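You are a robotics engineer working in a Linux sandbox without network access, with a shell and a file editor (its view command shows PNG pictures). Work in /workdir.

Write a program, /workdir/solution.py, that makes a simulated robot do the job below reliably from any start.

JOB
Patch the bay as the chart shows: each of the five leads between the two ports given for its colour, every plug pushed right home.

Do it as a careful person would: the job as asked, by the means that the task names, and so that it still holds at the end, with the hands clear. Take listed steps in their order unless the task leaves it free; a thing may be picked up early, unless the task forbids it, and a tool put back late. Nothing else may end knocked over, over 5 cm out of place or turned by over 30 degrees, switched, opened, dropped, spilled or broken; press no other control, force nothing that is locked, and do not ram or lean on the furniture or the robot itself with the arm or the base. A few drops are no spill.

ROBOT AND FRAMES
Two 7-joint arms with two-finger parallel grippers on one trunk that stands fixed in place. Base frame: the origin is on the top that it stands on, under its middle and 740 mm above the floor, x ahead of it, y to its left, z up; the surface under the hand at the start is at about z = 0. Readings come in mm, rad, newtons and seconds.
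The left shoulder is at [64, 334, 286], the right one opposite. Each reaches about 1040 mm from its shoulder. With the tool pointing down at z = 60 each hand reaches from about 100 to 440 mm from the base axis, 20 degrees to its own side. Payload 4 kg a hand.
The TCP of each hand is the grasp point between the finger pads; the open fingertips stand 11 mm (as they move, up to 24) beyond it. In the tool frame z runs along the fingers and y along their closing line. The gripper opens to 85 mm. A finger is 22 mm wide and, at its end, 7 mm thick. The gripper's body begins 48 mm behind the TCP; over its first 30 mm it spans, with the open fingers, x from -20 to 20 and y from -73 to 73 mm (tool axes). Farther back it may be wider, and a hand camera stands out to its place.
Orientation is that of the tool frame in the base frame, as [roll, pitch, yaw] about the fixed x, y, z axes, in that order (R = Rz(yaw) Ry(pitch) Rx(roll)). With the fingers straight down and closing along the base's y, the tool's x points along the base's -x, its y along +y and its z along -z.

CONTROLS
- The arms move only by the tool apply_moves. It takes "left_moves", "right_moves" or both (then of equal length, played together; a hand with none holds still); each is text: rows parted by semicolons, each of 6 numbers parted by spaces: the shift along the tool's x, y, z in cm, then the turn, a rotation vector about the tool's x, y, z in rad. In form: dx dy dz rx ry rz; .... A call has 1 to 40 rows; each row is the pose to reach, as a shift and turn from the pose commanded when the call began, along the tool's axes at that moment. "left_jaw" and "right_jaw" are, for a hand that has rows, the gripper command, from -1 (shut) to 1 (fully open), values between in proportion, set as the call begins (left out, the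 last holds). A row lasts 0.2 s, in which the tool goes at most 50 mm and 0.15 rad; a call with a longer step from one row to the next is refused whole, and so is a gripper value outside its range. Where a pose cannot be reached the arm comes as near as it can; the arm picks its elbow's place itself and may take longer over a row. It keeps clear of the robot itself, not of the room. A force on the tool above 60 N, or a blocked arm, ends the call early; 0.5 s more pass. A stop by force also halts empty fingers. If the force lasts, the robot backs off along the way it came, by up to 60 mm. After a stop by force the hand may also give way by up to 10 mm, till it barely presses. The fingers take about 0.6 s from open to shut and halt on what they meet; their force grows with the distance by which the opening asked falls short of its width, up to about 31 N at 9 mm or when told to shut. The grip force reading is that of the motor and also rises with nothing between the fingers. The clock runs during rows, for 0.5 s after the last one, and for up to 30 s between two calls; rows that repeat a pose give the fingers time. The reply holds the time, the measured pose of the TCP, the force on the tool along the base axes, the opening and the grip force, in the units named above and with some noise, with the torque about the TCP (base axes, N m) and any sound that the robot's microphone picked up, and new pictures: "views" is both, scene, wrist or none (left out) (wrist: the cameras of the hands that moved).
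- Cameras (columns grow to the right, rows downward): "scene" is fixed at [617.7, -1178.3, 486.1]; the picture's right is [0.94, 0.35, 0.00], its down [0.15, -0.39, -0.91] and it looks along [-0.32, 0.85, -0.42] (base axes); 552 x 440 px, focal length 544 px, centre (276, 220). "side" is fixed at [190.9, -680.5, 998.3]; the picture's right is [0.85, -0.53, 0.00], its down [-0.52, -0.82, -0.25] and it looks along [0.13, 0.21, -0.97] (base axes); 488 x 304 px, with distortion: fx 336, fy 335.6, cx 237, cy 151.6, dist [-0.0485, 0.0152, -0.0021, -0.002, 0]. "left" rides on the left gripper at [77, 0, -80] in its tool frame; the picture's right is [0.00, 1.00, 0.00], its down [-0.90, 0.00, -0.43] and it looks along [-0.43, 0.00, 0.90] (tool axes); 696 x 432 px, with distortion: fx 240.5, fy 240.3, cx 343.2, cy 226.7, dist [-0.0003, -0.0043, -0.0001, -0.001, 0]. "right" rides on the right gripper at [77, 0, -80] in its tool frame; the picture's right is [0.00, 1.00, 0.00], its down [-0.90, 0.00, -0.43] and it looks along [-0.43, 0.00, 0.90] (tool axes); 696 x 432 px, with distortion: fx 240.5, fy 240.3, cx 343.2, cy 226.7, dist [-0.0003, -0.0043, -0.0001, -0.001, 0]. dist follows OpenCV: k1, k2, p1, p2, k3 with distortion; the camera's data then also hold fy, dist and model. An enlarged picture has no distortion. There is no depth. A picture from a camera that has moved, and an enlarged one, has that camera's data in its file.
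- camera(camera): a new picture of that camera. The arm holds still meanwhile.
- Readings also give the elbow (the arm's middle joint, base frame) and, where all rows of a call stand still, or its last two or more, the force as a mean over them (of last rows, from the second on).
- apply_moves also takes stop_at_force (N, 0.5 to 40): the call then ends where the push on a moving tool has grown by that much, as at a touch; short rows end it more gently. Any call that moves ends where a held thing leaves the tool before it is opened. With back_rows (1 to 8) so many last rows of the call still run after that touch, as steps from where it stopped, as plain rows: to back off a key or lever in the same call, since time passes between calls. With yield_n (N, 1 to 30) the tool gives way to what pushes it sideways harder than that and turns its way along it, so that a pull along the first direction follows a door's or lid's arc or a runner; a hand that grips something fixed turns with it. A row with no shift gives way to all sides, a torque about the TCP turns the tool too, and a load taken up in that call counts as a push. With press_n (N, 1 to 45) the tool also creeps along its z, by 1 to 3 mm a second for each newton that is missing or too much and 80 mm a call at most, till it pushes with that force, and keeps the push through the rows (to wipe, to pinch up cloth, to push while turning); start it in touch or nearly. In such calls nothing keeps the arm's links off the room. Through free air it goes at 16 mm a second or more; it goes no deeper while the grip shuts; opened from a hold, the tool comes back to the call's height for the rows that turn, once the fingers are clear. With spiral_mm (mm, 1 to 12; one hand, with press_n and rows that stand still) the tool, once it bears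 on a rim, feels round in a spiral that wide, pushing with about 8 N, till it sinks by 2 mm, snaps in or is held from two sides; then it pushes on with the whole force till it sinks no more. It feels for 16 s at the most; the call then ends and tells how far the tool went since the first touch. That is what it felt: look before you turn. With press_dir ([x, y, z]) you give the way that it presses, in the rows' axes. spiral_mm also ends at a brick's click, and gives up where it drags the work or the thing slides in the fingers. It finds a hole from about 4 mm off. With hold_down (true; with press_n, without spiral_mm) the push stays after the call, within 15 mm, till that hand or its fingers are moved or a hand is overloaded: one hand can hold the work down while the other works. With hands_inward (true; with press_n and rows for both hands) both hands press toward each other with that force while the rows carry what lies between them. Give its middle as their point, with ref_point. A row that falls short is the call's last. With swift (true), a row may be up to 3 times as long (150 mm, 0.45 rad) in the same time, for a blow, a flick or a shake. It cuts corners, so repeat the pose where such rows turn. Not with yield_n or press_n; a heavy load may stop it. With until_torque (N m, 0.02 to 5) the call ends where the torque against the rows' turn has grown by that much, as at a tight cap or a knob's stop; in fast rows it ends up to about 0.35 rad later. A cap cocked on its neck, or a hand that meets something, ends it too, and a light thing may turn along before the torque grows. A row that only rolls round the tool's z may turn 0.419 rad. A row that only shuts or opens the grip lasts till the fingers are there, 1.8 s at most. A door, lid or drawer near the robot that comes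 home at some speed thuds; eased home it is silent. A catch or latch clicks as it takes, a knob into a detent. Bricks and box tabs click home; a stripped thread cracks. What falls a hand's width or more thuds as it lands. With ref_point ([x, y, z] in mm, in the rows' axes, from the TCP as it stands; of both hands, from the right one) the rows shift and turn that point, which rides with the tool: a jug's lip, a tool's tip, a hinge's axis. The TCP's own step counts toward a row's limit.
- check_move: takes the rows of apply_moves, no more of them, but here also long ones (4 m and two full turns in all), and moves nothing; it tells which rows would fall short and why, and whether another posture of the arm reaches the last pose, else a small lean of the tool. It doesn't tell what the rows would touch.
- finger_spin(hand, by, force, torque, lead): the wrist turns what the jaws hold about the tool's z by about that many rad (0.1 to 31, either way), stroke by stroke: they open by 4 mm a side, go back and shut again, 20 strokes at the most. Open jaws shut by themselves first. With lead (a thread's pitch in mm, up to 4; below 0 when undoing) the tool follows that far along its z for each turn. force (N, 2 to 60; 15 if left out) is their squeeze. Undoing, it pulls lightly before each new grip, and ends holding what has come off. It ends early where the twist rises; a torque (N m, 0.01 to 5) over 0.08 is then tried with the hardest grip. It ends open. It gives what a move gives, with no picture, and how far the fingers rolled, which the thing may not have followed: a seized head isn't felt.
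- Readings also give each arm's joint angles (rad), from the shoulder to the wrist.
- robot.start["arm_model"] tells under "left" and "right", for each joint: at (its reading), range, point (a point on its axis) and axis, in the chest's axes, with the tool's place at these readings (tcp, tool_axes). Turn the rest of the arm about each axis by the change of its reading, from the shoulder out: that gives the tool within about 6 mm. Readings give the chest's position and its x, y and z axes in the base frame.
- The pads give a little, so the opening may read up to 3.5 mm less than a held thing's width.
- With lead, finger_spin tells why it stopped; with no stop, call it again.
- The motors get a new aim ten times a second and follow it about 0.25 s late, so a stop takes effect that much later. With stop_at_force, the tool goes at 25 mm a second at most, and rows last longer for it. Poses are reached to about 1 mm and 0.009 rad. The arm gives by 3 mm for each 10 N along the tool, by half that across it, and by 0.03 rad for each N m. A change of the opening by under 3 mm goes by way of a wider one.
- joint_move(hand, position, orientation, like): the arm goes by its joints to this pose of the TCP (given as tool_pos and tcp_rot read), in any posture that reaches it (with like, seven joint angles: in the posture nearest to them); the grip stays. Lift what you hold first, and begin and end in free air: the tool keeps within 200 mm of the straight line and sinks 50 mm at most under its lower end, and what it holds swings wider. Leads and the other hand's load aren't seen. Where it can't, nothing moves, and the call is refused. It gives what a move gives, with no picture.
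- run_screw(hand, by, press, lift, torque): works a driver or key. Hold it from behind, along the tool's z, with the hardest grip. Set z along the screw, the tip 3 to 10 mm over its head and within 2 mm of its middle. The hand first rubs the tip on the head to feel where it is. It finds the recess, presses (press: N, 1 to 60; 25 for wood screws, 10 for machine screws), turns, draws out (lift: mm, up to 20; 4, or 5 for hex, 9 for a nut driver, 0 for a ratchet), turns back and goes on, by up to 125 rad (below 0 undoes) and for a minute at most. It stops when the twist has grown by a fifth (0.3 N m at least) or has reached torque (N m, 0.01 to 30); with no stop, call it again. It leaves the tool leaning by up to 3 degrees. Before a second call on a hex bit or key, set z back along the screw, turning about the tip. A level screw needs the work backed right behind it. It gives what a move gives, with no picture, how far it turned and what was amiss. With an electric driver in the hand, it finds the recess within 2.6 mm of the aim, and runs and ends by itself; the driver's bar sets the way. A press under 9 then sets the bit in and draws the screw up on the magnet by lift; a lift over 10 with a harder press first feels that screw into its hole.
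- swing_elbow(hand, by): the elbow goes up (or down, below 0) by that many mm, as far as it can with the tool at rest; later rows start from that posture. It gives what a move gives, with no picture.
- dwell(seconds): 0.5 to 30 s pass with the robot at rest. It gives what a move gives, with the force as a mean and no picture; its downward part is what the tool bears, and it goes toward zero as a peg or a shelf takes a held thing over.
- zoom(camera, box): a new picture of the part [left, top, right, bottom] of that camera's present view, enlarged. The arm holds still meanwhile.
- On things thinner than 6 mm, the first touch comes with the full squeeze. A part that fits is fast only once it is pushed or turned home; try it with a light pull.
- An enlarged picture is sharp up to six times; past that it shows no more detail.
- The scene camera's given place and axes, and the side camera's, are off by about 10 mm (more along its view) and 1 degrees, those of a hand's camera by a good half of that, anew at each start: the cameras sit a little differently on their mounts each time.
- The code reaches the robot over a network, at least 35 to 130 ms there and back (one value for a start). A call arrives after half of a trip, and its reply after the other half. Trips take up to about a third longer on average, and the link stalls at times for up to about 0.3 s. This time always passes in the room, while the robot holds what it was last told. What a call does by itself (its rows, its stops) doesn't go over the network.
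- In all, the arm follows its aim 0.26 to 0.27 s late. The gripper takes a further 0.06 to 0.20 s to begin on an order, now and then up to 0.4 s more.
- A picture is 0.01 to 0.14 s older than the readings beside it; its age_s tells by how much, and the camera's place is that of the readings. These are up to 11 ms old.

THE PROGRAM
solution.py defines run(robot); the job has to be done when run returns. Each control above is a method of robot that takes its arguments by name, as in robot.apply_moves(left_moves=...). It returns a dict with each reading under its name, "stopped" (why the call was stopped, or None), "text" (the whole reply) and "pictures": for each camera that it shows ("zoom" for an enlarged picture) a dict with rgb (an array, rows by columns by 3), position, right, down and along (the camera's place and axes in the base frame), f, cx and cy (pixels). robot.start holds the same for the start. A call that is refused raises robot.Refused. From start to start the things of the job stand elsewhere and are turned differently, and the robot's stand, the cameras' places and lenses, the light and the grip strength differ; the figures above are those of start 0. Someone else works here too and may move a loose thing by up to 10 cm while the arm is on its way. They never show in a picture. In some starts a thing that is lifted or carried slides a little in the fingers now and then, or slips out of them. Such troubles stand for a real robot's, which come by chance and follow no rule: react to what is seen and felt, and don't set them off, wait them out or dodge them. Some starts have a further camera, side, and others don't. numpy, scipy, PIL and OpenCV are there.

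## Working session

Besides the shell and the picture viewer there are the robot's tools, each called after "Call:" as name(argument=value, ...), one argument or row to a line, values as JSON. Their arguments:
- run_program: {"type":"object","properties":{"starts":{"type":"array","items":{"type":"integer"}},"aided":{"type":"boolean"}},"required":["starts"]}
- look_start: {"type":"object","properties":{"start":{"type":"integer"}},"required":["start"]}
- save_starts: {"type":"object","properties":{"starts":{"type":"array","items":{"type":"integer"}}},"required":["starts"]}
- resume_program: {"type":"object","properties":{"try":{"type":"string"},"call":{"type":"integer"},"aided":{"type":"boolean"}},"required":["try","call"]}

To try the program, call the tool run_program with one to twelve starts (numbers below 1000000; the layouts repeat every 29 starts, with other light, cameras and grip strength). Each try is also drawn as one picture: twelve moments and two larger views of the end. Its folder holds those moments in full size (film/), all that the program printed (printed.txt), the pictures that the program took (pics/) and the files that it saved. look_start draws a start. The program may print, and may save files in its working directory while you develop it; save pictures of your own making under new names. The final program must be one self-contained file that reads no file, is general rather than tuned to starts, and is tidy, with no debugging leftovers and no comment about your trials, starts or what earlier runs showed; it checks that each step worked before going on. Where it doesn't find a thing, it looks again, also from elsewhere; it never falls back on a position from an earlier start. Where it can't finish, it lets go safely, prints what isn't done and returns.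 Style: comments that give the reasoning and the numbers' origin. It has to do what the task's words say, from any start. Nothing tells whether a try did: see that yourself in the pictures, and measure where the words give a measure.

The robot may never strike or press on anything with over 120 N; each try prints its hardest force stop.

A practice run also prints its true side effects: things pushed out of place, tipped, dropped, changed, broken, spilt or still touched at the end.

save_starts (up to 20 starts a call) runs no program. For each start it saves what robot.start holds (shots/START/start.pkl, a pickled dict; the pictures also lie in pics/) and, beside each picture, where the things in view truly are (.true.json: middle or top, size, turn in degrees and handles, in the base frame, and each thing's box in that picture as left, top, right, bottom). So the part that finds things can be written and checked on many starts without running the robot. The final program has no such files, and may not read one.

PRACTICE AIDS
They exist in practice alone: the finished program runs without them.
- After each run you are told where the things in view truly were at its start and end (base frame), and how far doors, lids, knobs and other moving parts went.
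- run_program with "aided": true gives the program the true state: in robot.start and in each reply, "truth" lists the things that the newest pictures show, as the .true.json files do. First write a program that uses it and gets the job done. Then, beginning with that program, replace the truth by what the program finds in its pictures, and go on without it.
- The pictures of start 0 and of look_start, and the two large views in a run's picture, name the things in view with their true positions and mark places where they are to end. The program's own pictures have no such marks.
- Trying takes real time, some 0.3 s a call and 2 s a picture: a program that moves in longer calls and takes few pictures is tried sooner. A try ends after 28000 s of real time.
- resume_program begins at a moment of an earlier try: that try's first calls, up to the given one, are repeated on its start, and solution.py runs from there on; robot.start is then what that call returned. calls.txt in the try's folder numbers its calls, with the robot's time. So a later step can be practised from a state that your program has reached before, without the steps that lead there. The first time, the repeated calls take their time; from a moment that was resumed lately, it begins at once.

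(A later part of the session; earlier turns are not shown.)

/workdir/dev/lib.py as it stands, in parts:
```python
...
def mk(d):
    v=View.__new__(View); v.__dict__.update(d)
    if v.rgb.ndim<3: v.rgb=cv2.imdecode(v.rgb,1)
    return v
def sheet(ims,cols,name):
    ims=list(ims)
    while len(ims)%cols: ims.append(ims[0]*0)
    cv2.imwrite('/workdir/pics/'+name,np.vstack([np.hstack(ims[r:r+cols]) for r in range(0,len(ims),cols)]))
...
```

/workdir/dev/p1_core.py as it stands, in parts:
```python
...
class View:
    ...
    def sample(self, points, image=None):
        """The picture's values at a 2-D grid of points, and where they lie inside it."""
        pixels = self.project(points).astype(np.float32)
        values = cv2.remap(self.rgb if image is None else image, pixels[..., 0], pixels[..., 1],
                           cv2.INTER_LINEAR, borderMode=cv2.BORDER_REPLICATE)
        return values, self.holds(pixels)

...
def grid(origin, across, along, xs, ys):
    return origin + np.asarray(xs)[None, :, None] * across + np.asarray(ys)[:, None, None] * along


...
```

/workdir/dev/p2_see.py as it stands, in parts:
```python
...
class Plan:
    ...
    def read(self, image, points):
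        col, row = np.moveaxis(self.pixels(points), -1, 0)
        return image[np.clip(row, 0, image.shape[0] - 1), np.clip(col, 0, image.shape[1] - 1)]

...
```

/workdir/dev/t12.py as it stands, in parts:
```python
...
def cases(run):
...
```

```bash
cd /workdir; cat dev/p4_job.py; cat dev/dbg.py; cat dev/build.sh
```

```text
# --------------------------------------------------------------------- job

TOUCH = 5.0  # N; five times the force reading's noise, and a third of what drags the bay
HOME_PUSH = 13.0  # N; a port resists with up to 10 N before it snaps
CARRY_Z = 75.0  # a carried plug's axis: the fingertips then pass 20 mm over the plugs in the ports
STAND_OFF = 11.0  # from the pin's tip to the port while aiming: the whole nut still shows past the pin
ROUNDS = 45


class Job:
    def __init__(self, robot):
        self.arm, self.spare = Arm(robot, "right"), Arm(robot, "left")
        self.bay = self.neutral = self.chart = None
        self.filled = {}  # port: the colour of the plug that is in it
        self.home = set()  # the ports whose plugs snapped or were seen to be home
        self.checked = False
        self.held = None  # the plug in the hand: its colour, and its shoulder and axis in the tool frame
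        self.setbacks = dict.fromkeys(range(len(COLOURS)), 0)
        self.failed = []  # spots where a grip went wrong

    # ---- getting to know the place

    def look_from(self, x, y, z, tilt, gap):
        """A picture with the TCP at these bay coordinates."""
        self.arm.hover(*eased(self.bay.point(x, y, z), grip_axes(self.bay.inward, tilt)), gap=gap, look=True)
        return self.arm.view

    def look_down_on(self, point):
        """A picture with the camera right above a point and the open fingers out of its way.
        At this tilt the camera is 50 mm behind the TCP and 220 mm high."""
        ahead = self.bay.inward
        ahead = turn(UP * max(0.1 - angle_between(point - SHOULDER, ahead), 0)) @ ahead  # spares the last joint
        self.arm.hover(*eased(np.r_[point[:2], SAFE_Z] + ahead * 50, grip_axes(ahead, -0.3)), gap=85, look=True)
        return self.arm.view

    def find_bay(self):
        """Find the bay from high up, and then again from right before it until two looks agree."""
        arm, last = self.arm, None
        elsewhere = itertools.cycle((-0.2, 0.3, -0.7))  # bearings from the shoulder
        for _ in range(8):
            found = find_bay(arm.view, arm.shown(arm.view, 8)) if arm.view else None
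            if found and last and found.moved_from(last) < 25:
                self.bay = found
                return
            if found:
                self.bay = last = found
                self.look_from(0, -80, 300, 0, 22)
            else:
                ahead = heading(next(elsewhere))
                arm.hover(SHOULDER * [1, 1, 0] + ahead * 340 + UP * 360, grip_axes(turn(UP * 0.4) @ ahead), gap=22, look=True)
        raise Trouble("the bay was not found")

    def calibrate(self):
        """Find the camera's error on its mount, together with the bay's exact pose,
        from the ports as seen with the hand turned about all three axes."""
        arm = self.arm
        sightings = number_ports(self.look_from(0, -60, 160, 0.2, 85), self.bay)
        if len(sightings) < 7:
            raise Trouble("too few of the ports showed")
        bay, arm.mount, _ = fit_bay(sightings, self.bay, np.zeros(6), True)
        sightings = sight_ports(arm.view, bay, 4)
        for x, y, z, tilt, roll, yaw in ((110, -60, 85, 0.4, 0, 0.5), (110, -60, 85, 0.1, -0.2, -0.5), (-80, -55, 90, 0.05, 0.35, 0)):
            arm.go([(bay.point(x, y, z), turn(UP * yaw) @ grip_axes(bay.inward, tilt, roll))], guard=TOUCH, look=True, hold=2)
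            sightings += sight_ports(arm.view, bay, 12)
            bay, arm.mount, miss = fit_bay(sightings, bay, arm.mount, True)
        if len(sightings) < 16 or miss > 0.5:
            raise Trouble("the looks at the ports did not agree")
        self.bay = bay

    def sight_bay(self):
        """Renew the bay's exact pose from the nuts of the empty ports."""
        for x in (0, 60, -60):
            sightings = sight_ports(self.look_from(x, -60, 160, 0.2, 85), self.bay, 12)
            if len(sightings) >= 2:
                self.bay = fit_bay(sightings, self.bay, self.arm.mount, False)[0]
                return

    def read_chart(self):
        """The chart stands behind the bay, with its drawing about 200 mm back and 130 mm up."""
        for x, y, times in ((0, -20, 1.7), (40, 20, 1.4), (-40, -60, 1.7), (0, 0, 1.1)):
            self.look_from(x, y, 290, 0.6, 85)
            middle = self.bay.point(0, 200, 130)
            view = self.arm.zoom(middle, times)
            chart = read_chart(view, self.neutral, view.project(middle + self.bay.along) - view.project(middle))
            if chart:
                return chart
        raise Trouble("the chart could not be read")

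    def get_ready(self):
        spare = self.spare  # the left hand starts over the right one's working space
        lifted = np.r_[spare.place[:2], max(spare.place[2], 420)]
        spare.follow([(lifted, spare.axes), (np.array([380.0, 260.0, lifted[2]]), spare.axes)])
        self.find_bay()
        self.neutral = find_neutral(self.arm.view, self.bay)
        chart = self.read_chart()
        self.calibrate()
        self.chart = chart
        for colour, (first, second) in chart.items():
            print(f"chart: {COLOURS[colour]} between ports {first + 1} and {second + 1}")

    def open_ports(self, colour):
        return [port for port in self.chart[colour] if port not in self.filled]

    def map(self, view, around=None):
        """The plan of the table in a picture just taken, and the loose plugs of each unfinished lead."""
        hidden = self.arm.shown(view, 2) | view.outline(self.bay.corners())
        for port, colour in self.filled.items():
            hidden |= Plug(colour, self.bay.port(port), self.bay.inward).shown(view, 2)
        plan = Plan(view, self.bay, self.neutral, hidden, around)
        return plan, {colour: find_plugs(plan, colour, len(self.open_ports(colour)))
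                      for colour in self.chart if self.open_ports(colour)}

    def survey(self, x, y):
        """Look over the whole table, after making sure that the bay is still where it was."""
        for _ in range(2):
            view = self.look_from(x, y, 270, -0.25, PLUG_GAP)
            seen = fit_outline(view, darkness(view, self.arm.shown(view, 3)), self.bay)
            if seen and seen.moved_from(self.bay) < 7:  # the outline is good to about 3 mm
                break
            print("the bay has moved")
            self.find_bay()
            self.sight_bay()
        else:
            view = self.look_from(x, y, 270, -0.25, PLUG_GAP)
        return self.map(view)

    # ---- choosing and taking a plug

    def choose(self):
        """The plan, and the next lead's plugs with their ports in the order to try them."""
        for x, y in ((-40, -30), (-170, 0), (140, -60), (0, -130)):
            plan, plugs = self.survey(x, y)
            # Finish a lead once begun, but let one that keeps giving trouble wait.
            order = sorted(lead_order(self.bay, self.chart, plugs),
                           key=lambda colour: (self.setbacks[colour] // 4, len(self.open_ports(colour))))
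            colour = order[0]
            ports, found = self.open_ports(colour), plugs[colour]
            if len(found) == len(ports):
                break
        else:
            if not found:
                self.setbacks[colour] += 2
                raise Trouble(f"no {COLOURS[colour]} plug was found")
            return plan, [(found[0], min(ports, key=lambda port: np.linalg.norm(self.bay.port(port) - found[0].shoulder)))]

        def x_of(plug):
            return self.bay.local(plug.at(BARREL + TAIL))[0]

        # The left plug goes to the left port, or the cord would get a loop. The longer trip
        # comes first: it opens the lead and leaves the other plug well away from the bay.
        pairs = sorted(zip(sorted(found, key=x_of), ports), key=lambda pair: -abs(x_of(pair[0]) - PORT_X[pair[1]]))
        if len(pairs) == 2 and (x_of(pairs[1][0]) - x_of(pairs[0][0])) * (PORT_X[pairs[1][1]] - x_of(pairs[0][0])) < 0:
            del pairs[1]  # that one would have to cross its own lead's other end
        return plan, pairs

    def examine(self, plug, around):
        """Look closely at a plug and what lies round it."""
        plan, plugs = self.map(self.look_down_on(plug.at(30)), around)
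        near = [other for other in plugs[plug.colour] if np.linalg.norm(other.at(17) - plug.at(17)) < 20]
        if not near:
            raise Trouble(f"the {COLOURS[plug.colour]} plug is not where it was seen")
        found = min(near, key=lambda other: np.linalg.norm(other.at(17) - plug.at(17)))
        fitted = fit_plug(self.arm.zoom(found.at(17), 3), self.neutral, [found], (5, 5, 1.5, 0.2, 0.03))
        if fitted.score < 0.4:
            fitted.shoulder, fitted.ahead = found.shoulder, found.ahead
        others = [other for lead in plugs.values() for other in lead if other is not found]
        return Site(plan, self.filled, Plug(plug.colour, fitted.shoulder, fitted.ahead, fitted.score), others, self.failed)

    def first_in_reach(self, grips):
        for grip in itertools.islice(grips, 6):
            above = eased(np.r_[grip.pose[0][:2], SAFE_Z], grip.pose[1])
            if self.arm.reaches([above, grip.pose, *grip.draw]):
                return grip
        return None

    def close_on(self, grip):
        """Come down on a grip from above and shut the fingers."""
        arm, (place, axes) = self.arm, grip.pose
        arm.hover(np.r_[place[:2], SAFE_Z], axes, gap=grip.gap, hold=2)
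        # The stop above the plug takes out what the way down missed.
        if arm.follow([(place + UP * 18, axes)], guard=TOUCH - 1):
            arm.follow([(place - UP * 1.5, axes)], guard=TOUCH - 1)
        if arm.place[2] > place[2] + 2 or np.linalg.norm((arm.place - place)[:2]) > 4:
            self.failed.append(grip.point)
            raise Trouble("the fingers came down on something")
        arm.follow([(np.r_[place[:2], arm.place[2] + 0.6], axes)], gap=0, hold=4)

    def tow(self, grip):
        arm = self.arm
        self.close_on(grip)
        if arm.gap < 1.5:
            self.failed.append(grip.point)
            raise Trouble("the fingers closed on nothing")
        if not arm.follow(grip.draw, guard=TOUCH):
            arm.follow([(grip.pose[0] * 0.15 + arm.place * 0.85, arm.axes)], guard=TOUCH)  # take the strain off
        self.let_go()

    def held_plug(self):
        colour, shoulder, ahead = self.held
        return Plug(colour, self.arm.place + self.arm.axes @ shoulder, self.arm.axes @ ahead)

    def see_held(self, view, guess):
        """Renew where the plug sits in the hand; it may have slid or tipped between the pads."""
        arm = self.arm
        guesses = []
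        for pitch, slid in itertools.product((0, 0.25, -0.25), (0, 6, -6, 12, -12)):
            ahead = turn(guess.side * pitch) @ guess.ahead
            guesses.append(Plug(guess.colour, guess.at(BARREL / 2 + slid) + ahead * BARREL / 2, ahead))
        plug = fit_plug(view, self.neutral, guesses, (5, 0.7, 2.5, 0.02, 0.1))
        if not 11 < arm.gap < 16 or plug.score < 0.35:  # a gripped barrel reads 14, a cord 3.5
            raise Trouble(f"the hand does not hold the {COLOURS[guess.colour]} plug by its barrel")
        self.held = (plug.colour, arm.axes.T @ (plug.shoulder - arm.place), arm.axes.T @ plug.ahead)

    def pick_up(self, plug, grip):
        arm = self.arm
        self.close_on(grip)
        try:
            self.see_held(arm.zoom(plug.at(10), 4), plug)
        except Trouble:
            self.failed.append(grip.point)
            raise

    # ---- plugging in

    def pose_at_port(self, port, depth):
        """The pose that has the held plug in line with a port and its pin's tip `depth` inside."""
        _, shoulder, ahead = self.held
        side = unit(np.cross([0, 0, 1.0], ahead))
        plug_axes = np.c_[ahead, side, np.cross(ahead, side)]  # in the tool frame; the third one points down
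        for roll in np.arange(0, 0.6, 0.05):  # a plug is round, so the wrist may lean aside, away from the shoulder
            axes = turn(self.bay.inward * roll) @ np.c_[self.bay.inward, self.bay.along, -UP] @ plug_axes.T
            outermost = self.bay.port(port) - self.bay.inward * (PIN + STAND_OFF) - axes @ shoulder
            if wrist_distance(outermost, axes) > WRIST_NEAREST + 3:
                break
        return outermost + self.bay.inward * (STAND_OFF + depth), axes

    def carry(self, grip, port):
        """Draw the held plug free and take it before its port. If its cord catches, lay it down again."""
        arm, bay = self.arm, self.bay
        goal, axes = self.pose_at_port(port, -STAND_OFF)
        drawn, turned = grip.draw[-1]
        lifted = np.r_[drawn[:2], CARRY_Z + 17]
        # The pin swings 57 mm round the fingers, so the hand only turns when that far from the front.
        out = lifted - bay.inward * max(bay.local(lifted)[1] + 70, 0)
        route = [*grip.draw, eased(lifted, turned), eased(out, turned)]
        spin, count = rotvec(axes @ turned.T), int(np.linalg.norm(goal - out) / 50) + 2
        for share in np.arange(1, count + 1) / count:
            route.append(eased(out + (goal + UP * (CARRY_Z - PORT_Z) - out) * share, turn(spin * share) @ turned))
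        if arm.follow(route, guard=TOUCH) and arm.follow([(goal, axes)], guard=TOUCH):
            return
        if arm.gap < 11:
            raise Trouble("the plug slipped out of the fingers")
        nearest = int(np.argmin([np.linalg.norm(place - arm.place) for place, _ in route]))
        arm.follow([*route[:nearest][::-1], (drawn - UP * 5, turned)], guard=TOUCH)
        raise Trouble("the cord caught on something")

    def aim(self, port):
        """See both the plug in the hand and the port's nut in one picture, and line them up."""
        arm, bay = self.arm, self.bay
        view = arm.zoom(self.held_plug().at(-5), 3.5)
        self.see_held(view, self.held_plug())
        nuts = [nut for nut in find_nuts(view, bay, 9, (port,)) if np.hypot(nut[0] - PORT_X[port], nut[1] - PORT_Z) < 9]
        if nuts:
            x, z, _ = max(nuts, key=lambda nut: nut[2])
            ray = bay.point(x, 0, z) - view.place
            shift = view.place + ray * (PORT_Z - view.place[2]) / ray[2] - bay.port(port)
            self.bay = Bay(*(bay.numbers + np.r_[shift[:2], 0]))
        for _ in range(3):
            place, axes = self.pose_at_port(port, -4)
            arm.go([(place, axes)], guard=TOUCH, hold=1)
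            if np.linalg.norm(np.cross(arm.place - place, bay.inward)) < 0.9:
                break

    def depth(self, port):
        return (self.held_plug().shoulder - self.bay.port(port)) @ self.bay.inward + PIN

    def push_home(self, port):
        """Push the held plug on until it snaps, as far as the hand's own bulk allows, and let go."""
        arm = self.arm
        deepest = PIN + 8  # the arm and the pads give way by a few mm under the push
        while deepest > 0 and hand_room(self.bay, (), *self.pose_at_port(port, deepest), arm.gap) < -1.5 * (deepest > PIN):
            deepest -= 1
        for depth in (PIN + 3, PIN + 5.5, PIN + 8):
            guard = max(HOME_PUSH + arm.force @ self.bay.inward, 3)
            arm.follow([self.pose_at_port(port, min(depth, deepest))], guard=guard, hold=1)
            if arm.snapped:
                self.home.add(port)
            if arm.snapped or arm.stopped or depth >= deepest:
                break
        self.filled[port] = self.held[0]
        self.let_go()

    def plug_in(self, port):
        arm = self.arm
        for _ in range(3):
            self.aim(port)
            arm.follow([self.pose_at_port(port, 13)], guard=8)
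            if self.depth(port) > 9:
                return self.push_home(port)
            arm.go([self.pose_at_port(port, -STAND_OFF)], guard=HOME_PUSH)
        place, axes = self.pose_at_port(port, -70)
        arm.follow([eased(place, axes), eased(np.r_[place[:2], 26], axes)], guard=TOUCH)
        raise Trouble(f"the plug did not go into port {port + 1}")

    def let_go(self):
        """Open just enough to be free, since other plugs stand close by, and draw the fingers up."""
        arm = self.arm
        self.held = None
        if arm.place[2] < SAFE_Z - 3:
            if arm.gap < 17:
                arm.set_gap(arm.gap + 7)
            arm.follow([(arm.place - arm.axes[:, 2] * 22, arm.axes)], guard=TOUCH)
            arm.rise()

    def next_plug(self):
        around, pairs = self.choose()
        colour = pairs[0][0].colour
        self.setbacks[colour] += 1  # taken back if all goes well
        sites = []
        for plug, port in pairs:
            sites.append(self.examine(plug, around))
            # After two tries that came to nothing, a change of place is the best bet.
            grip = self.first_in_reach(sites[-1].pick_ups()) if self.setbacks[colour] % 4 != 3 else None
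            if grip:
                self.pick_up(sites[-1].plug, grip)
                self.carry(grip, port)
                self.plug_in(port)
                print(f"{COLOURS[colour]} plug put into port {port + 1}")
                self.setbacks[colour] = 0
                return
        for site in sites:
            grip = self.first_in_reach(site.tows())
            if grip:
                print(f"towing a {COLOURS[colour]} plug into the open")
                return self.tow(grip)
        raise Trouble(f"there is no way to get hold of a {COLOURS[colour]} plug")

    # ---- making sure

    def inspect(self, ports):
        """The plugs that are seen from above in these neighbouring ports."""
        middle = self.bay.point(np.mean(PORT_X[ports]), -50, PORT_Z)
        self.look_down_on(middle)
        view = self.arm.zoom(middle + self.bay.inward * 25, 2.2)
        plugs = {}
        for port in ports:
            guesses = [Plug(self.filled[port], self.bay.port(port) - self.bay.inward * out, self.bay.inward)
                       for out in (0, 5, 10, 15, 20)]
            plugs[port] = fit_plug(view, self.neutral, guesses, (5, 1.5, 0.7, 0.05, 0.02))
        return plugs

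    def make_sure(self, port):
        """Look at a plug that did not snap, and if it stands out, grip it afresh and push again."""
        arm, bay = self.arm, self.bay
        plug = self.inspect([port])[port]
        if plug.score < 0.35:
            del self.filled[port]
            raise Trouble(f"the plug is not in port {port + 1}")
        for roll in np.arange(0, 0.6, 0.05):
            axes = grip_axes(bay.inward, 0.08, roll)
            place = plug.at(28) - axes[:, 2] * 16
            if wrist_distance(place, axes) > WRIST_NEAREST:
                break
        above = place - axes[:, 2] * (SAFE_Z - place[2]) / -axes[2, 2]
        arm.hover(above, axes, gap=PLUG_GAP, hold=2)
        arm.go([(place - axes[:, 2] * 18, axes)], guard=TOUCH - 1)
        arm.go([(place, axes)], guard=TOUCH - 1)
        arm.set_gap(0)
        if not 11 < arm.gap < 16:
            raise Trouble(f"the fingers missed the plug in port {port + 1}")
        self.held = (plug.colour, arm.axes.T @ (plug.shoulder - arm.place), arm.axes.T @ bay.inward)
        self.push_home(port)
        if port not in self.home and self.is_home(port, self.inspect([port])[port]):
            self.home.add(port)

    def is_home(self, port, plug):
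        return plug.score >= 0.35 and (plug.shoulder - self.bay.port(port)) @ self.bay.inward > -1.5

    def check_all(self):
        self.sight_bay()
        ports = sorted(self.filled)
        for group in np.array_split(ports, 3):
            for port, plug in self.inspect(list(group)).items():
                if not self.is_home(port, plug):
                    self.home.discard(port)
        self.checked = len(self.home) == len(ports)

    def step(self):
        if self.chart is None:
            self.get_ready()
        elif set(self.filled) - self.home:
            self.make_sure(min(set(self.filled) - self.home))
        elif any(self.open_ports(colour) for colour in self.chart):
            self.next_plug()
        else:
            self.check_all()

    def report(self):
        if self.checked:
            print("done: all ten plugs are home")
        elif self.chart is None:
            print("not done: nothing was plugged in")
        else:
            for colour, ports in self.chart.items():
                for port in set(ports) - self.home:
                    print(f"not done: the {COLOURS[colour]} plug is not home in port {port + 1}")


def run(robot):
    job = Job(robot)
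    for _ in range(ROUNDS):
        try:
            job.step()
        except (Trouble, robot.Refused) as trouble:
            print(trouble)
            job.let_go()
        if job.checked:
            break
    job.let_go()
    job.arm.follow([eased(np.r_[job.arm.place[:2], max(job.arm.place[2], 220)], job.arm.axes)])
    job.report()


# ---- development hooks (not part of the final file)
import pickle, sys, time, traceback
np.set_printoptions(suppress=True, linewidth=200, precision=1)
DBG = dict(job=None, n=0, k=0)
LOGF = open('log.txt', 'w')
_print = print
def log(*a):
    _print(*a, file=LOGF); LOGF.flush()
def print(*a):
    log('>>', *a); DBG.setdefault('said', []).append(' '.join(str(x) for x in a))
def loc(p):
    j = DBG['job']
    return j.bay.local(p) if j and j.bay else p
def pl(p):
    b = DBG['job'].bay
    return f"{COLOURS[p.colour]} {b.local(p.shoulder)} hd {np.degrees(angle_between(b.inward, p.ahead)):.0f} pitch {p.ahead[2]:.2f} sc {p.score:.2f}"
_take = Arm.take
def take(self, reply):
    _take(self, reply)
    j = DBG['job']
    if j and j.bay and self.side == 'right':
        who = [f.name for f in traceback.extract_stack() if f.name not in ('follow', 'go', 'take', 'run', 'step', '<module>', 'wrap') and 'solution' in f.filename][-2:]
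        h = re.search(r'heard:.*', reply['text'])
        log(f"   {reply['clock']:.0f}s {'/'.join(who)} at {loc(self.place)} F {self.force @ j.bay.axes} gap {self.gap:.1f} j7 {reply['right_joint angles'][6]:.2f}",
            (self.stopped or '')[:110], h.group(0) if h else '')
Arm.take = take
def dump(tag, **kw):
    DBG['k'] += 1
    j = DBG['job']
    kw.update(bay=j.bay.numbers, neutral=j.neutral, filled=dict(j.filled), place=j.arm.place, axes=j.arm.axes, gap=j.arm.gap, mount=j.arm.mount)
    for key, v in list(kw.items()):
        if isinstance(v, View):
            d = dict(v.__dict__); d['rgb'] = cv2.imencode('.png', d['rgb'])[1]; kw[key] = d
        if isinstance(v, Plug): kw[key] = (v.colour, v.shoulder, v.ahead, v.score)
    pickle.dump(kw, open(f"d{DBG['k']:03d}_{tag}.pkl", 'wb'))
    return DBG['k']
def after(cls, name, fn):
    old = getattr(cls, name)
    def wrap(self, *a, **k):
        r = old(self, *a, **k); fn(self, r, *a, **k); return r
    setattr(cls, name, wrap)
def _map(self, r, view, around=None):
    k = dump('look' if around is not None else 'survey', view=view)
    log('MAP', k, 'look' if around is not None else 'survey', '; '.join(pl(p) for l in r[1].values() for p in l) if around is None else '')
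    im = r[0].rgb[..., ::-1].copy(); im[~r[0].known] //= 2
    for l in r[1].values():
        for p in l: cv2.polylines(im, [r[0].pixels(p.at(np.array([-30, 0])))], False, (255, 255, 255), 1)
    DBG['im'] = im
    if around is None: cv2.imwrite(f's{k:03d}.jpg', im[::-1])
after(Job, 'map', _map)
after(Job, 'examine', lambda s, r, *a: log('EXAMINE', pl(r.plug), 'path', len(r.path) * 4))
after(Job, 'choose', lambda s, r: log('CHOOSE', [(pl(p), int(port) + 1) for p, port in r[1]], s.setbacks))
after(Job, 'calibrate', lambda s, r: log('CAL', s.bay.numbers * [1, 1, 57.3], s.arm.mount * [1, 1, 1, 1000, 1000, 1000]))
after(Job, 'inspect', lambda s, r, ports: [log('INSPECT', port + 1, pl(p), 'dx %.1f' % (loc(p.shoulder)[0] - PORT_X[port])) for port, p in r.items()])
def _reach(self, r, poses):
    if not r: log('   out of reach', loc(poses[1][0]), 'wind %.2f' % winding(*poses[1]), 'wrist %.0f' % wrist_distance(*poses[1]))
after(Arm, 'reaches', _reach)
def _first(self, g, grips):
    if g is None: return log('GRIP none')
    im = DBG['im']; P = lambda p: np.round(self.bay.local(np.array(p))[..., :2] - Plan.CORNER).astype(np.int32)
    ax = g.pose[1]; a = level(-ax[:, 0]); s = np.cross(a, UP)
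    cv2.polylines(im, [P([g.point + a * i * 11 + s * k * (g.gap / 2 + 7) for i, k in ((1, 1), (1, -1), (-1, -1), (-1, 1))])], True, (0, 0, 0), 1)
    cv2.polylines(im, [P([g.pose[0]] + [p for p, _ in g.draw])], False, (255, 255, 0), 1)
    cv2.imwrite(f"s{DBG['k']:03d}.jpg", im[::-1])
    log('GRIP', loc(g.point), 'hd %.0f tilt %.2f roll %.2f gap' % (np.degrees(angle_between(self.bay.inward, a)), ax[:, 2] @ a, -ax[:, 2] @ s), g.gap, 'draw', [loc(p) for p, _ in g.draw])
after(Job, 'first_in_reach', _first)
_see = Job.see_held
def see_held(self, view, guess):
    k = dump('held', view=view, guess=guess)
    _see(self, view, guess)
    log('HELD', k, self.held[1], 'pitch %.3f yaw %.3f' % (-self.held[2][2], self.held[2][1]), 'sc %.2f' % DBG['fit'].score, 'tip', loc(self.held_plug().at(-30)))
Job.see_held = see_held
_fit = fit_plug
def fit_plug(*a):
    DBG['fit'] = _fit(*a); return DBG['fit']
_aim = Job.aim
def aim(self, port):
    b = self.bay; _aim(self, port); log('AIM bay shift', b.local(self.bay.origin), 'nuts', DBG.get('nuts'))
Job.aim = aim
_nuts = find_nuts
def find_nuts(*a):
    r = _nuts(*a); DBG['nuts'] = (r * [1, 1, 100]).round().tolist(); return r
_push = Job.push_home
def push_home(self, port):
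    log('PUSH', port + 1, 'depth %.1f' % self.depth(port)); _push(self, port)
Job.push_home = push_home
_init = Job.__init__
def init(self, robot):
    _init(self, robot); DBG['job'] = self
Job.__init__ = init
_run = run
def run(robot):
    try:
        _run(robot)
    except Exception:
        log(traceback.format_exc()); DBG.setdefault('said', []).append('CRASH ' + traceback.format_exc()[-300:])
    said = [s for s in DBG['said'] if not s.startswith('chart') and 'put into' not in s]
    _print(' | '.join(said)[-500:])
#!/bin/bash
cd /workdir
cat dev/p1_core.py dev/p2_see.py dev/p3_plan.py dev/p4_job.py $([ "$1" = final ] || echo dev/dbg.py) > solution.py
python -m py_compile solution.py && wc -l solution.py
```

```bash
cd /workdir; cat dev/lib.py; cat dev/t12.py; cat dev/t13.py; cat dev/t11.py; grep -nE '^(>>|HELD|AIM|PUSH|INSPECT|EXAMINE|GRIP)' runs/007_start29/log.txt | cut -c1-170 | head -90
```

```text
import pickle,json,glob,time,sys,os
exec(''.join(open(f'/workdir/dev/{n}.py').read() for n in ('p1_core','p2_see','p3_plan','p4_job')))
np.set_printoptions(suppress=True,linewidth=200,precision=2)
def mk(d):
    v=View.__new__(View); v.__dict__.update(d)
    if v.rgb.ndim<3: v.rgb=cv2.imdecode(v.rgb,1)
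    return v
def sheet(ims,cols,name):
    ims=list(ims)
    while len(ims)%cols: ims.append(ims[0]*0)
    cv2.imwrite('/workdir/pics/'+name,np.vstack([np.hstack(ims[r:r+cols]) for r in range(0,len(ims),cols)]))
def load_pic(path,mount=np.zeros(6)):
    p=json.load(open(path[:-4]+'.json')); p['rgb']=cv2.imread(path)[...,::-1]
    return View(p,mount)
def fake(place,axes,gap):
    a=Arm.__new__(Arm); a.place,a.axes,a.gap=place,axes,gap; return a
CHART={0: [0, 7], 1: [1, 6], 2: [2, 9], 3: [3, 8], 4: [5, 10]}
def fakejob(d):
    j=Job.__new__(Job); j.arm=fake(d['place'],d['axes'],d['gap']); j.bay=Bay(*d['bay']); j.neutral=d['neutral']; j.filled=d['filled']; j.chart=CHART; j.failed=[]
    return j
exec(open('/workdir/dev/lib.py').read())
def cases(run):
    prev=None
    for f in sorted(glob.glob(run+'/d*.pkl')):
        if 'held' not in f: prev=None; continue
        d=pickle.load(open(f,'rb')); g=Plug(*d['guess']); P,R=d['place'],d['axes']
        first=prev is None
        if first:
            a=level(-R[:,0]); m=g.at(17); m[2]=7; s=R.T@(m+a*17-P); s[1]=0
            prev=(s,R.T@a)
        yield f,first,d,Plug(g.colour,P+R@prev[0],R@prev[1])
if __name__=='__main__':
  for run in sys.argv[1:]:
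    out={True:[],False:[]}
    for f,first,d,t in cases(run):
        v=mk(d['view']); sh=colour_shares(v.rgb,d['neutral']); lab=colour_labels(sh)
        rim,n,found,pm=outline_edges(v,np.ascontiguousarray(sh[...,t.colour]),((lab>=0)&(lab!=t.colour)).astype(np.float32),t,2.0)
        off=np.sum((found-v.project(t.shoulder+rim@np.array([t.ahead,t.side,t.top])))*n,1)/pm
        b=-rim[:,0]; med=lambda m:np.median(off[m]) if m.any() else np.nan
        sd=lambda m:(med(m&(rim[:,1]>0))+med(m&(rim[:,1]<0)))/2
        out[first].append([t.colour,med((b<1)&(abs(rim[:,1])<4.5)),sd((b>1)&(b<12)),sd((b>16)&(b<33)),sd((b>33)&(abs(rim[:,1])<6.3)),((b>33)&(abs(rim[:,1])<6.3)).sum()])
    for k in out:
        a=np.array(out[k]); print(run,'grip' if k else 'port',len(a))
        for c in range(5): print('   ',COLOURS[c],np.nanmean(a[a[:,0]==c,1:],0),np.nanstd(a[a[:,0]==c,1:],0))
__name__='x'; exec(open('/workdir/dev/t12.py').read())
ims=[]
for run in sys.argv[1:]:
  seen=set()
  for f,first,d,t in cases(run):
    if first or t.colour in seen: continue
    seen.add(t.colour); v=mk(d['view'])
    im=(255*(v.rgb[...,::-1]/255.)**.7).astype(np.uint8).copy()
    for sec in (((0,7),(34,7)),((-30,3.2),(0,3.2))):
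        for u in v.project(t.rings(*sec))[::2]: im[int(np.clip(u[1],0,im.shape[0]-1)),int(u[0])]=255
    ims.append(im[:,278:418])
sheet(ims,len(ims),'a.png')
exec(open('/workdir/dev/lib.py').read())
ims=[]
def draw(im,v,p,col):
    for sec in (((0,7),(34,7)),((-30,3.2),(0,3.2))):
        u=v.project(p.rings(*sec)); h=cv2.convexHull((u*8).astype(np.int32)); cv2.polylines(im,[h],True,col,1,cv2.LINE_AA,3)
for f in sys.argv[1:]:
    d=pickle.load(open(glob.glob(f+'*.pkl')[0],'rb')); v=mk(d['view']); g=Plug(*d['guess'])
    p=fit_plug(v,d['neutral'],[g],(5,.7,2.5,.02,.1))
    im=(255*(v.rgb[...,::-1]/255.)**.7).astype(np.uint8).copy(); draw(im,v,g,(0,255,255)); draw(im,v,p,(255,255,255))
    ims.append(cv2.resize(im[:,248:448],None,fx=1.7,fy=1.7,interpolation=cv2.INTER_CUBIC))
sheet(ims,len(ims),'a.png')
9:>> chart: red between ports 1 and 8
10:>> chart: yellow between ports 2 and 7
11:>> chart: green between ports 3 and 10
12:>> chart: blue between ports 4 and 9
13:>> chart: purple between ports 6 and 11
20:EXAMINE blue [ 25.4 -94.6   7.6] hd -10 pitch -0.02 sc 0.95 path 220
21:GRIP [  20.6 -121.2    8.2] hd -10 tilt 0.08 roll 0.00 gap 22.0 draw [array([  19.3, -128.5,   32.2])]
26:HELD 3 [-24.3   0.4  18.5] pitch -0.048 yaw -0.002 sc 0.77 tip [ 29.5 -67.4  10.3]
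29:HELD 4 [-26.6   0.1  19.5] pitch -0.020 yaw -0.005 sc 0.76 tip [-98.7  -8.9  38.7]
32:AIM bay shift [-0.2 -0.2  0. ] nuts [[-99.0, 40.0, 92.0]]
35:HELD 5 [-27.    0.1  19.7] pitch -0.011 yaw -0.008 sc 0.72 tip [-98.4 -11.1  38.6]
37:AIM bay shift [0.1 0.1 0. ] nuts [[-98.0, 40.0, 93.0]]
39:PUSH 4 depth 11.3
44:>> blue plug put into port 4
46:INSPECT 4 blue [-98.4  -4.6  40.1] hd 0 pitch -0.01 sc 0.99 dx 0.1
51:PUSH 4 depth 25.4
62:EXAMINE blue [  78.3 -101.5    8. ] hd -49 pitch 0.00 sc 0.91 path 220
63:GRIP [  58.  -119.3    7.9] hd -49 tilt 0.08 roll 0.00 gap 22.0 draw [array([  52.4, -124.2,   32.2])]
68:HELD 8 [-27.1   0.6  19.7] pitch -0.012 yaw -0.001 sc 0.87 tip [101.4 -80.9  10.1]
71:HELD 9 [-28.2  -0.2  21. ] pitch -0.026 yaw -0.002 sc 0.83 tip [99.3 -9.6 39.7]
73:AIM bay shift [ 0.2 -0.3  0. ] nuts [[99.0, 40.0, 92.0]]
76:HELD 10 [-29.    0.3  20.9] pitch 0.020 yaw -0.002 sc 0.88 tip [97.3 -9.8 40.3]
78:AIM bay shift [-0.6 -0.3  0. ] nuts [[98.0, 40.0, 93.0]]
80:PUSH 9 depth 11.7
85:>> blue plug put into port 9
87:INSPECT 9 blue [ 98.7 -12.7  40.1] hd -1 pitch -0.01 sc 0.95 dx 0.2
92:PUSH 9 depth 17.3
103:EXAMINE red [-137.6  -87.6    7.4] hd 0 pitch -0.02 sc 0.95 path 220
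104:GRIP [-137.4 -114.6    7.9] hd 0 tilt -0.10 roll 0.00 gap 22.0 draw [array([-137.4, -118.8,   32.3])]
109:HELD 13 [-24.3   0.5  13. ] pitch 0.171 yaw 0.007 sc 0.92 tip [-138.9  -60.    11.9]
112:HELD 14 [-26.2   0.2  14.4] pitch 0.148 yaw 0.002 sc 0.77 tip [60.4 -9.  38.2]
115:AIM bay shift [0. 0. 0.] nuts []
117:PUSH 8 depth 11.6
122:>> red plug put into port 8
124:INSPECT 8 red [61.6 -3.  40.3] hd -0 pitch 0.00 sc 0.97 dx 0.1
129:PUSH 8 depth 27.0
140:EXAMINE red [-188.3  -91.2    8.2] hd 55 pitch 0.00 sc 0.93 path 220
141:GRIP [-166.3 -106.8    8.1] hd 55 tilt 0.20 roll -0.00 gap 22.0 draw [array([-158.5, -112.4,   33.1])]
146:HELD 17 [-26.2   0.1  24.4] pitch -0.150 yaw 0.004 sc 0.77 tip [-212.   -74.     9.2]
149:HELD 18 [-26.8   0.4  24.2] pitch -0.156 yaw 0.006 sc 0.77 tip [-210.5   -9.8   38.9]
152:AIM bay shift [0.2 1.1 0. ] nuts [[-209.0, 41.0, 91.0]]
155:HELD 19 [-26.6   0.4  24. ] pitch -0.146 yaw 0.005 sc 0.80 tip [-208.1  -10.7   40.4]
157:AIM bay shift [-0.  -0.1  0. ] nuts [[-210.0, 40.0, 88.0]]
159:PUSH 1 depth 10.2
164:>> red plug put into port 1
170:EXAMINE yellow [122.3 -82.4   7.5] hd 19 pitch -0.02 sc 0.93 path 220
171:GRIP [ 131.1 -107.9    8. ] hd 19 tilt 0.08 roll -0.00 gap 22.0 draw [array([ 133.5, -114.9,   32.2])]
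176:HELD 22 [-25.1  -0.2  19.3] pitch -0.027 yaw -0.005 sc 0.85 tip [113.4 -55.6   9.4]
179:HELD 23 [-26.7  -0.2  20.1] pitch -0.023 yaw -0.000 sc 0.91 tip [-173.9   -9.    39.9]
181:AIM bay shift [ 0.3 -0.4  0. ] nuts [[-172.0, 40.0, 92.0]]
184:HELD 24 [-27.6  -0.   20.5] pitch 0.011 yaw -0.009 sc 0.88 tip [-171.    -8.7   40.8]
186:AIM bay shift [-0.2 -0.1  0. ] nuts [[-173.0, 40.0, 91.0]]
188:PUSH 2 depth 11.9
193:>> yellow plug put into port 2
195:INSPECT 2 yellow [-172.5  -10.3   40.2] hd 0 pitch -0.01 sc 0.97 dx 0.0
200:PUSH 2 depth 19.7
210:EXAMINE yellow [121.  -98.7   8. ] hd -58 pitch -0.00 sc 0.91 path 220
211:GRIP [  98.1 -113.     8.1] hd -58 tilt 0.08 roll 0.00 gap 22.0 draw [array([  91.9, -116.9,   32.2])]
216:HELD 27 [-25.9   0.6  20.1] pitch -0.056 yaw -0.002 sc 0.85 tip [145.1 -82.4   8.1]
219:HELD 28 [-27.8  -0.   20.8] pitch -0.035 yaw -0.005 sc 0.85 tip [25.2 -9.2 41.7]
221:AIM bay shift [0. 0. 0.] nuts [[25.0, 40.0, 90.0]]
224:HELD 29 [-28.3  -0.3  21.2] pitch -0.006 yaw -0.004 sc 0.88 tip [ 24.9 -10.7  40.9]
226:AIM bay shift [ 0.2 -0.5  0. ] nuts [[25.0, 40.0, 93.0]]
228:PUSH 7 depth 12.3
233:>> yellow plug put into port 7
235:INSPECT 7 yellow [ 24.  -12.9  40.1] hd -1 pitch -0.01 sc 0.95 dx -0.5
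240:PUSH 7 depth 17.1
246:INSPECT 7 yellow [24.5 -4.8 40.3] hd 0 pitch -0.01 sc 0.97 dx -0.0
248:INSPECT 7 yellow [24.6 -4.9 40.3] hd 0 pitch -0.00 sc 0.97 dx 0.1
253:PUSH 7 depth 25.1
264:EXAMINE purple [-51.3 -54.3   7.5] hd -3 pitch -0.02 sc 0.95 path 220
265:GRIP [-52.9 -81.3   8.1] hd -3 tilt 0.08 roll -0.00 gap 22.0 draw [array([-53.4, -88.6,  32.2])]
270:HELD 32 [-25.4   0.3  20.4] pitch -0.069 yaw 0.006 sc 0.79 tip [-49.9 -25.3   8.1]
273:HELD 33 [-26.2   0.   20.4] pitch -0.044 yaw -0.004 sc 0.84 tip [174.4 -12.3  41.3]
277:AIM bay shift [-0.2  0.4  0. ] nuts [[172.0, 40.0, 91.0]]
279:PUSH 11 depth 11.2
284:>> purple plug put into port 11
290:EXAMINE purple [-105.8  -23.8    7. ] hd 44 pitch 0.00 sc 0.21 path 220
291:GRIP none
292:GRIP [-64.6 -67.4   7. ] hd 41 tilt 0.08 roll -0.00 gap 13.0 draw [array([ -26.8, -110.7,   32.5]), array([ -26.8, -110.7,   32.5]), array([ -26.8, -110.7,   26.5])]
293:>> towing a purple plug into the open
307:EXAMINE purple [-74.  -58.3   7.6] hd 41 pitch -0.04 sc 0.93 path 220
308:GRIP [-56.4 -78.7   8.6] hd 41 tilt 0.08 roll 0.00 gap 22.0 draw [array([-51.6, -84.3,  32.2])]
313:HELD 38 [-32.3   0.   24.8] pitch -0.117 yaw 0.012 sc 0.76 tip [-96.5 -31.9   2.8]
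316:HELD 39 [-32.4   0.1  24.7] pitch -0.165 yaw 0.003 sc 0.80 tip [-24.9 -10.2  39.7]
319:AIM bay shift [-0.1  0.5  0. ] nuts [[-25.0, 40.0, 92.0]]
321:PUSH 6 depth 11.8
326:>> purple plug put into port 6
328:INSPECT 6 purple [-24.1 -13.3  40.1] hd 1 pitch -0.00 sc 0.99 dx 0.4
333:PUSH 6 depth 16.7
```

```bash
cd /workdir; sed -n '22,56p;68,95p;224,258p' runs/007_start29/log.txt | cut -c1-200
```

```text
   40s close_on/hover at [  20.7 -121.2  125. ] F [ 0.1 -0.1  0.2] gap 22.4 j7 -1.84  
   43s pick_up/close_on at [  22.2 -120.6   44.2] F [ 0.1  0.2 -0.4] gap 22.4 j7 -1.76  
   45s pick_up/close_on at [  21.4 -122.1   24.9] F [ 0.1 -0.4  0.4] gap 22.4 j7 -1.75 stopped in row 2 (right hand): the force on the tool changed by as much as was asked; the commanded pose now l 
   46s pick_up/close_on at [  20.1 -122.3   25.8] F [ 0.6 -0.4 -0.4] gap 13.9 j7 -1.74  
HELD 3 [-24.3   0.4  18.5] pitch -0.048 yaw -0.002 sc 0.77 tip [ 29.5 -67.4  10.3]
   56s next_plug/carry at [-98.1 -65.1  91.9] F [-0.2 -0.6 -1.2] gap 13.9 j7 -1.97  
   58s next_plug/carry at [-98.7 -66.5  56. ] F [-0.1 -0.1  0. ] gap 13.9 j7 -1.91  
HELD 4 [-26.6   0.1  19.5] pitch -0.020 yaw -0.005 sc 0.76 tip [-98.7  -8.9  38.7]
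   59s aim/aim at [-97.3 -60.4  59.2] F [ 1.1 -0.1 -0.3] gap 13.9 j7 -1.96  
   60s aim/aim at [-98.6 -61.   59.3] F [-0.2  0.6 -0.6] gap 13.9 j7 -1.98  
AIM bay shift [-0.2 -0.2  0. ] nuts [[-99.0, 40.0, 92.0]]
   61s next_plug/plug_in at [-98.3 -55.   59.2] F [-0.1 -0.4 -0.4] gap 13.9 j7 -1.98 stopped in row 1 (right hand): the force on the tool changed by as much as was asked; the commanded pose now l 
   62s next_plug/plug_in at [-98.3 -68.5  57.5] F [ 0.8 -0.2 -0.1] gap 13.9 j7 -1.94  
HELD 5 [-27.    0.1  19.7] pitch -0.011 yaw -0.008 sc 0.72 tip [-98.4 -11.1  38.6]
   65s aim/aim at [-98.2 -62.3  59.4] F [-0.6  0.3 -0.8] gap 13.9 j7 -1.97  
AIM bay shift [0.1 0.1 0. ] nuts [[-98.0, 40.0, 93.0]]
   66s next_plug/plug_in at [-98.3 -45.9  60.9] F [ 1.2 -4.5  2.2] gap 13.9 j7 -2.02  
PUSH 4 depth 11.3
   68s push_home/push_home at [-98.4 -31.6  58.9] F [ 2.3  7.6 -3.2] gap 13.9 j7 -2.04 stopped in row 2 (right hand): the force on the tool changed by as much as was asked; the commanded pose now l 
   70s let_go/set_gap at [-98.4 -31.6  58.8] F [ 0.2  0.6 -0.5] gap 20.7 j7 -2.04  
   71s push_home/let_go at [-98.6 -35.3  84.1] F [-0.5  1.  -0.2] gap 20.7 j7 -2.06  
   72s let_go/rise at [-99.4 -35.6 125.7] F [ 0.4 -0.6 -0.6] gap 20.7 j7 -2.10  
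>> blue plug put into port 4
   74s look_down_on/hover at [-97.5   0.  123.5] F [ 0.2 -0.2 -0.9] gap 84.9 j7 -2.44  
INSPECT 4 blue [-98.4  -4.6  40.1] hd 0 pitch -0.01 sc 0.99 dx 0.1
   75s make_sure/hover at [-98.7 -39.5 125.2] F [-0.8  0.4 -0.1] gap 21.7 j7 -1.97  
   78s make_sure at [-98.1 -35.5  73.7] F [0.4 0.1 0.4] gap 21.7 j7 -1.88  
   79s make_sure at [-96.9 -33.6  56.6] F [ 0.8 -0.7 -0.5] gap 21.7 j7 -1.85  
   81s make_sure/set_gap at [-97.7 -33.5  56.3] F [-0.4  0.1 -0.1] gap 14.0 j7 -1.85  
PUSH 4 depth 25.4
   82s push_home/push_home at [-98.2 -30.1  56.6] F [ 0.1 -7.4  2. ] gap 14.0 j7 -1.87  
   83s push_home/push_home at [-98.4 -27.9  56.2] F [-0.4 -0.7  0.4] gap 14.0 j7 -1.87 stopped in row 2 (right hand): the force on the tool changed by as much as was asked; the commanded pose now l he
   85s let_go/set_gap at [-98.4 -27.9  56.2] F [0.1 0.4 0.6] gap 21.0 j7 -1.87  
   86s push_home/let_go at [-97.2 -30.2  78.4] F [-0.3  0.4 -0.1] gap 21.0 j7 -1.90  
   87s let_go/rise at [-98.2 -28.4 126.2] F [-0.4 -0.7 -0.7] gap 21.0 j7 -1.99  
HELD 8 [-27.1   0.6  19.7] pitch -0.012 yaw -0.001 sc 0.87 tip [101.4 -80.9  10.1]
   110s next_plug/carry at [ 98.9 -68.4  92.7] F [-0.6 -0.8 -0.2] gap 13.9 j7 -1.77  
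   112s next_plug/carry at [ 99.1 -67.9  60.9] F [-0.6  0.6 -0.2] gap 13.9 j7 -1.76  
HELD 9 [-28.2  -0.2  21. ] pitch -0.026 yaw -0.002 sc 0.83 tip [99.3 -9.6 39.7]
   113s aim/aim at [ 98.2 -62.5  60.5] F [ 0.6  0.3 -0.2] gap 13.9 j7 -1.75  
AIM bay shift [ 0.2 -0.3  0. ] nuts [[99.0, 40.0, 92.0]]
   114s next_plug/plug_in at [ 98.9 -54.4  58.9] F [ 0.4 -0.   0.1] gap 13.9 j7 -1.75 stopped in row 1 (right hand): the force on the tool changed by as much as was asked; the commanded pose now l 
   115s next_plug/plug_in at [ 97.5 -69.3  58.9] F [-0.8  0.2 -0.2] gap 13.9 j7 -1.73  
HELD 10 [-29.    0.3  20.9] pitch 0.020 yaw -0.002 sc 0.88 tip [97.3 -9.8 40.3]
   117s aim/aim at [ 98.9 -61.6  62.1] F [ 0.7 -0.  -0.2] gap 13.9 j7 -1.79  
AIM bay shift [-0.6 -0.3  0. ] nuts [[98.0, 40.0, 93.0]]
   118s next_plug/plug_in at [ 98.6 -46.7  62. ] F [ 0.3 -0.6 -0.6] gap 13.9 j7 -1.83  
PUSH 9 depth 11.7
   119s push_home/push_home at [ 99.1 -39.1  61.5] F [ 3.1  4.7 -2.8] gap 13.9 j7 -1.83 stopped in row 2 (right hand): the force on the tool changed by as much as was asked; the commanded pose now l 
   122s let_go/set_gap at [ 99.  -39.2  61.2] F [ 1.2  0.2 -0.6] gap 20.6 j7 -1.83  
   123s push_home/let_go at [ 98.9 -43.2  84.6] F [-0.5  0.4  0. ] gap 20.6 j7 -1.83  
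   124s let_go/rise at [ 98.8 -44.3 124.4] F [-0.1  0.3  0.3] gap 20.6 j7 -1.84  
>> blue plug put into port 9
   126s look_down_on/hover at [ 98.5   1.4 127.3] F [0.4 0.1 0.6] gap 85.0 j7 -2.11  
INSPECT 9 blue [ 98.7 -12.7  40.1] hd -1 pitch -0.01 sc 0.95 dx 0.2
   128s make_sure/hover at [ 98.7 -50.1 123.2] F [-0.7  0.2  0.7] gap 22.5 j7 -1.73  
   130s make_sure at [ 97.5 -41.3  73.5] F [ 0.2 -0.2  0.5] gap 22.5 j7 -1.71  
   132s make_sure at [ 97.8 -40.8  56.5] F [-0.2  0.9 -0.4] gap 22.5 j7 -1.69  
   133s make_sure/set_gap at [ 98.  -40.8  56.7] F [ 1.9 -0.7 -0.9] gap 14.3 j7 -1.69  
PUSH 9 depth 17.3
   135s push_home/push_home at [ 98.7 -29.8  56.8] F [ 0.1 -8.6  4. ] gap 14.0 j7 -1.74  
   136s push_home/push_home at [ 98.6 -27.2  56.9] F [  1.2 -11.1   4.5] gap 14.0 j7 -1.75  heard: snap
   138s let_go/set_gap at [ 98.6 -27.2  57. ] F [ 0.3 -0.4 -0.1] gap 21.1 j7 -1.75  
HELD 29 [-28.3  -0.3  21.2] pitch -0.006 yaw -0.004 sc 0.88 tip [ 24.9 -10.7  40.9]
   322s aim/aim at [ 24.  -62.   60.8] F [ 0.1 -0.4  0.2] gap 13.6 j7 -2.07  
AIM bay shift [ 0.2 -0.5  0. ] nuts [[25.0, 40.0, 93.0]]
   323s next_plug/plug_in at [ 24.6 -46.1  61.3] F [ 1.3 -0.9  0.6] gap 13.6 j7 -2.11  
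PUSH 7 depth 12.3
   324s push_home/push_home at [ 24.5 -38.5  60.6] F [ 2.3  7.  -4.8] gap 13.6 j7 -2.11 stopped in row 2 (right hand): the force on the tool changed by as much as was asked; the commanded pose now l 
   326s let_go/set_gap at [ 24.4 -38.6  60.3] F [0.5 0.6 0. ] gap 21.1 j7 -2.11  
   328s push_home/let_go at [ 23.7 -43.1  82. ] F [0.6 0.3 0.2] gap 21.1 j7 -2.10  
   329s let_go/rise at [ 25.8 -45.3 123.5] F [ 0.3 -0.8 -0.6] gap 21.1 j7 -2.08  
>> yellow plug put into port 7
   330s look_down_on/hover at [ 24.1   2.4 125.8] F [-0.1 -0.1  0.9] gap 85.3 j7 -2.40  
INSPECT 7 yellow [ 24.  -12.9  40.1] hd -1 pitch -0.01 sc 0.95 dx -0.5
   332s make_sure/hover at [ 22.4 -49.  125.3] F [-0.3  0.4 -0.4] gap 22.4 j7 -2.00  
   335s make_sure at [ 22.8 -43.   75. ] F [-0.6 -0.8 -0.2] gap 22.4 j7 -2.01  
   336s make_sure at [ 24.8 -42.7  57. ] F [0. 0. 0.] gap 22.4 j7 -1.99  
   338s make_sure/set_gap at [ 24.8 -42.7  57.1] F [ 0.1 -0.5  0.5] gap 14.0 j7 -1.99  
PUSH 7 depth 17.1
   339s push_home/push_home at [ 24.8 -35.   57.5] F [ 0.6  5.7 -0.4] gap 14.0 j7 -2.01 stopped in row 2 (right hand): the force on the tool changed by as much as was asked; the commanded pose now l 
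   341s let_go/set_gap at [ 24.8 -34.9  57.5] F [ 0.1 -0.2  0.6] gap 20.6 j7 -2.01  
   342s push_home/let_go at [ 25.4 -40.3  80.8] F [-0.2 -0.3  0.5] gap 20.6 j7 -2.00  
   344s let_go/rise at [ 24.1 -41.7 126. ] F [-1.7  0.5  0.1] gap 20.6 j7 -2.00  
   345s look_down_on/hover at [ 24.8   2.2 122.2] F [ 0.4  0.6 -0.3] gap 85.1 j7 -2.39  
INSPECT 7 yellow [24.5 -4.8 40.3] hd 0 pitch -0.01 sc 0.97 dx -0.0
   346s look_down_on/hover at [ 24.9  -0.2 125.2] F [-0.1 -0.4 -0.8] gap 85.1 j7 -2.38  
INSPECT 7 yellow [24.6 -4.9 40.3] hd 0 pitch -0.00 sc 0.97 dx 0.1
   348s make_sure/hover at [ 26.1 -40.5 124.2] F [0.1 0.4 0.2] gap 22.4 j7 -2.00  
   351s make_sure at [ 25.2 -35.7  74.5] F [ 0.2  0.2 -0.1] gap 22.4 j7 -2.00  
   352s make_sure at [ 23.9 -32.7  57.6] F [ 0.4  0.1 -0.2] gap 22.4 j7 -2.00  
   354s make_sure/set_gap at [ 24.  -32.8  57.4] F [ 0.2  0.6 -0.3] gap 14.1 j7 -2.00  
PUSH 7 depth 25.1
   355s push_home/push_home at [ 24.1 -30.8  57.5] F [ 0.6 -8.1  3.5] gap 14.1 j7 -2.01  
   356s push_home/push_home at [ 24.1 -26.6  57.7] F [ 0.1 -0.6 -0.3] gap 14.1 j7 -2.03 stopped in row 2 (right hand): the force on the tool changed by as much as was asked; the commanded pose now l h
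   358s let_go/set_gap at [ 24.1 -26.6  57.7] F [ 0.6 -1.1  0.4] gap 21.0 j7 -2.03  
   359s push_home/let_go at [ 22.7 -27.8  79.9] F [-0.3  0.6 -0.1] gap 21.0 j7 -2.03  
   360s let_go/rise at [ 23.1 -26.8 123.9] F [ 0.2 -0.4 -0.4] gap 21.0 j7 -2.03  
```

```bash
cd /workdir; cat > dev/t14.py <<'E'
__name__='x'; exec(open('/workdir/dev/t12.py').read())
ims=[]
for run in sys.argv[1:]:
  seen=set()
  for f,first,d,t in cases(run):
    if first or t.colour in seen: continue
    seen.add(t.colour); v=mk(d['view'])
    # flat picture in the plane of the plug's axis and side
    g=grid(t.shoulder,t.side,t.ahead,np.arange(-14,14,0.2),np.arange(55,-55,-0.2))
    im,ins=v.sample(g); im=(255*(im[...,::-1]/255.)**.7).astype(np.uint8).copy(); im[~ins]=0
    for y in (30,0,-34): im[int((55-y)*5),:12]=(0,255,255)
    ims.append(im)
sheet(ims,len(ims),'a.png')
E
python dev/t14.py runs/007_start29 runs/007_start43; head -30 runs/007_start29/calls.txt | cut -c1-120
```

```text
1 2.3 s apply_moves
2 4.7 s apply_moves
3 6.9 s apply_moves
4 9.4 s apply_moves
5 9.4 s zoom
6 11.1 s apply_moves
7 17.6 s apply_moves
8 20.6 s apply_moves
9 29.2 s apply_moves
10 30.3 s apply_moves
11 31.9 s apply_moves
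12 35.5 s apply_moves
13 37.5 s zoom
14 37.7 s check_move
15 39.5 s apply_moves
16 43.3 s apply_moves
17 44.9 s apply_moves
18 46.5 s apply_moves
19 46.6 s zoom
20 55.6 s apply_moves
21 57.5 s apply_moves
22 57.6 s zoom
23 59.1 s apply_moves
24 60.1 s apply_moves
25 61.4 s apply_moves
26 62.5 s apply_moves
27 62.5 s zoom
28 64.7 s apply_moves
29 66.0 s apply_moves
30 67.5 s apply_moves
```

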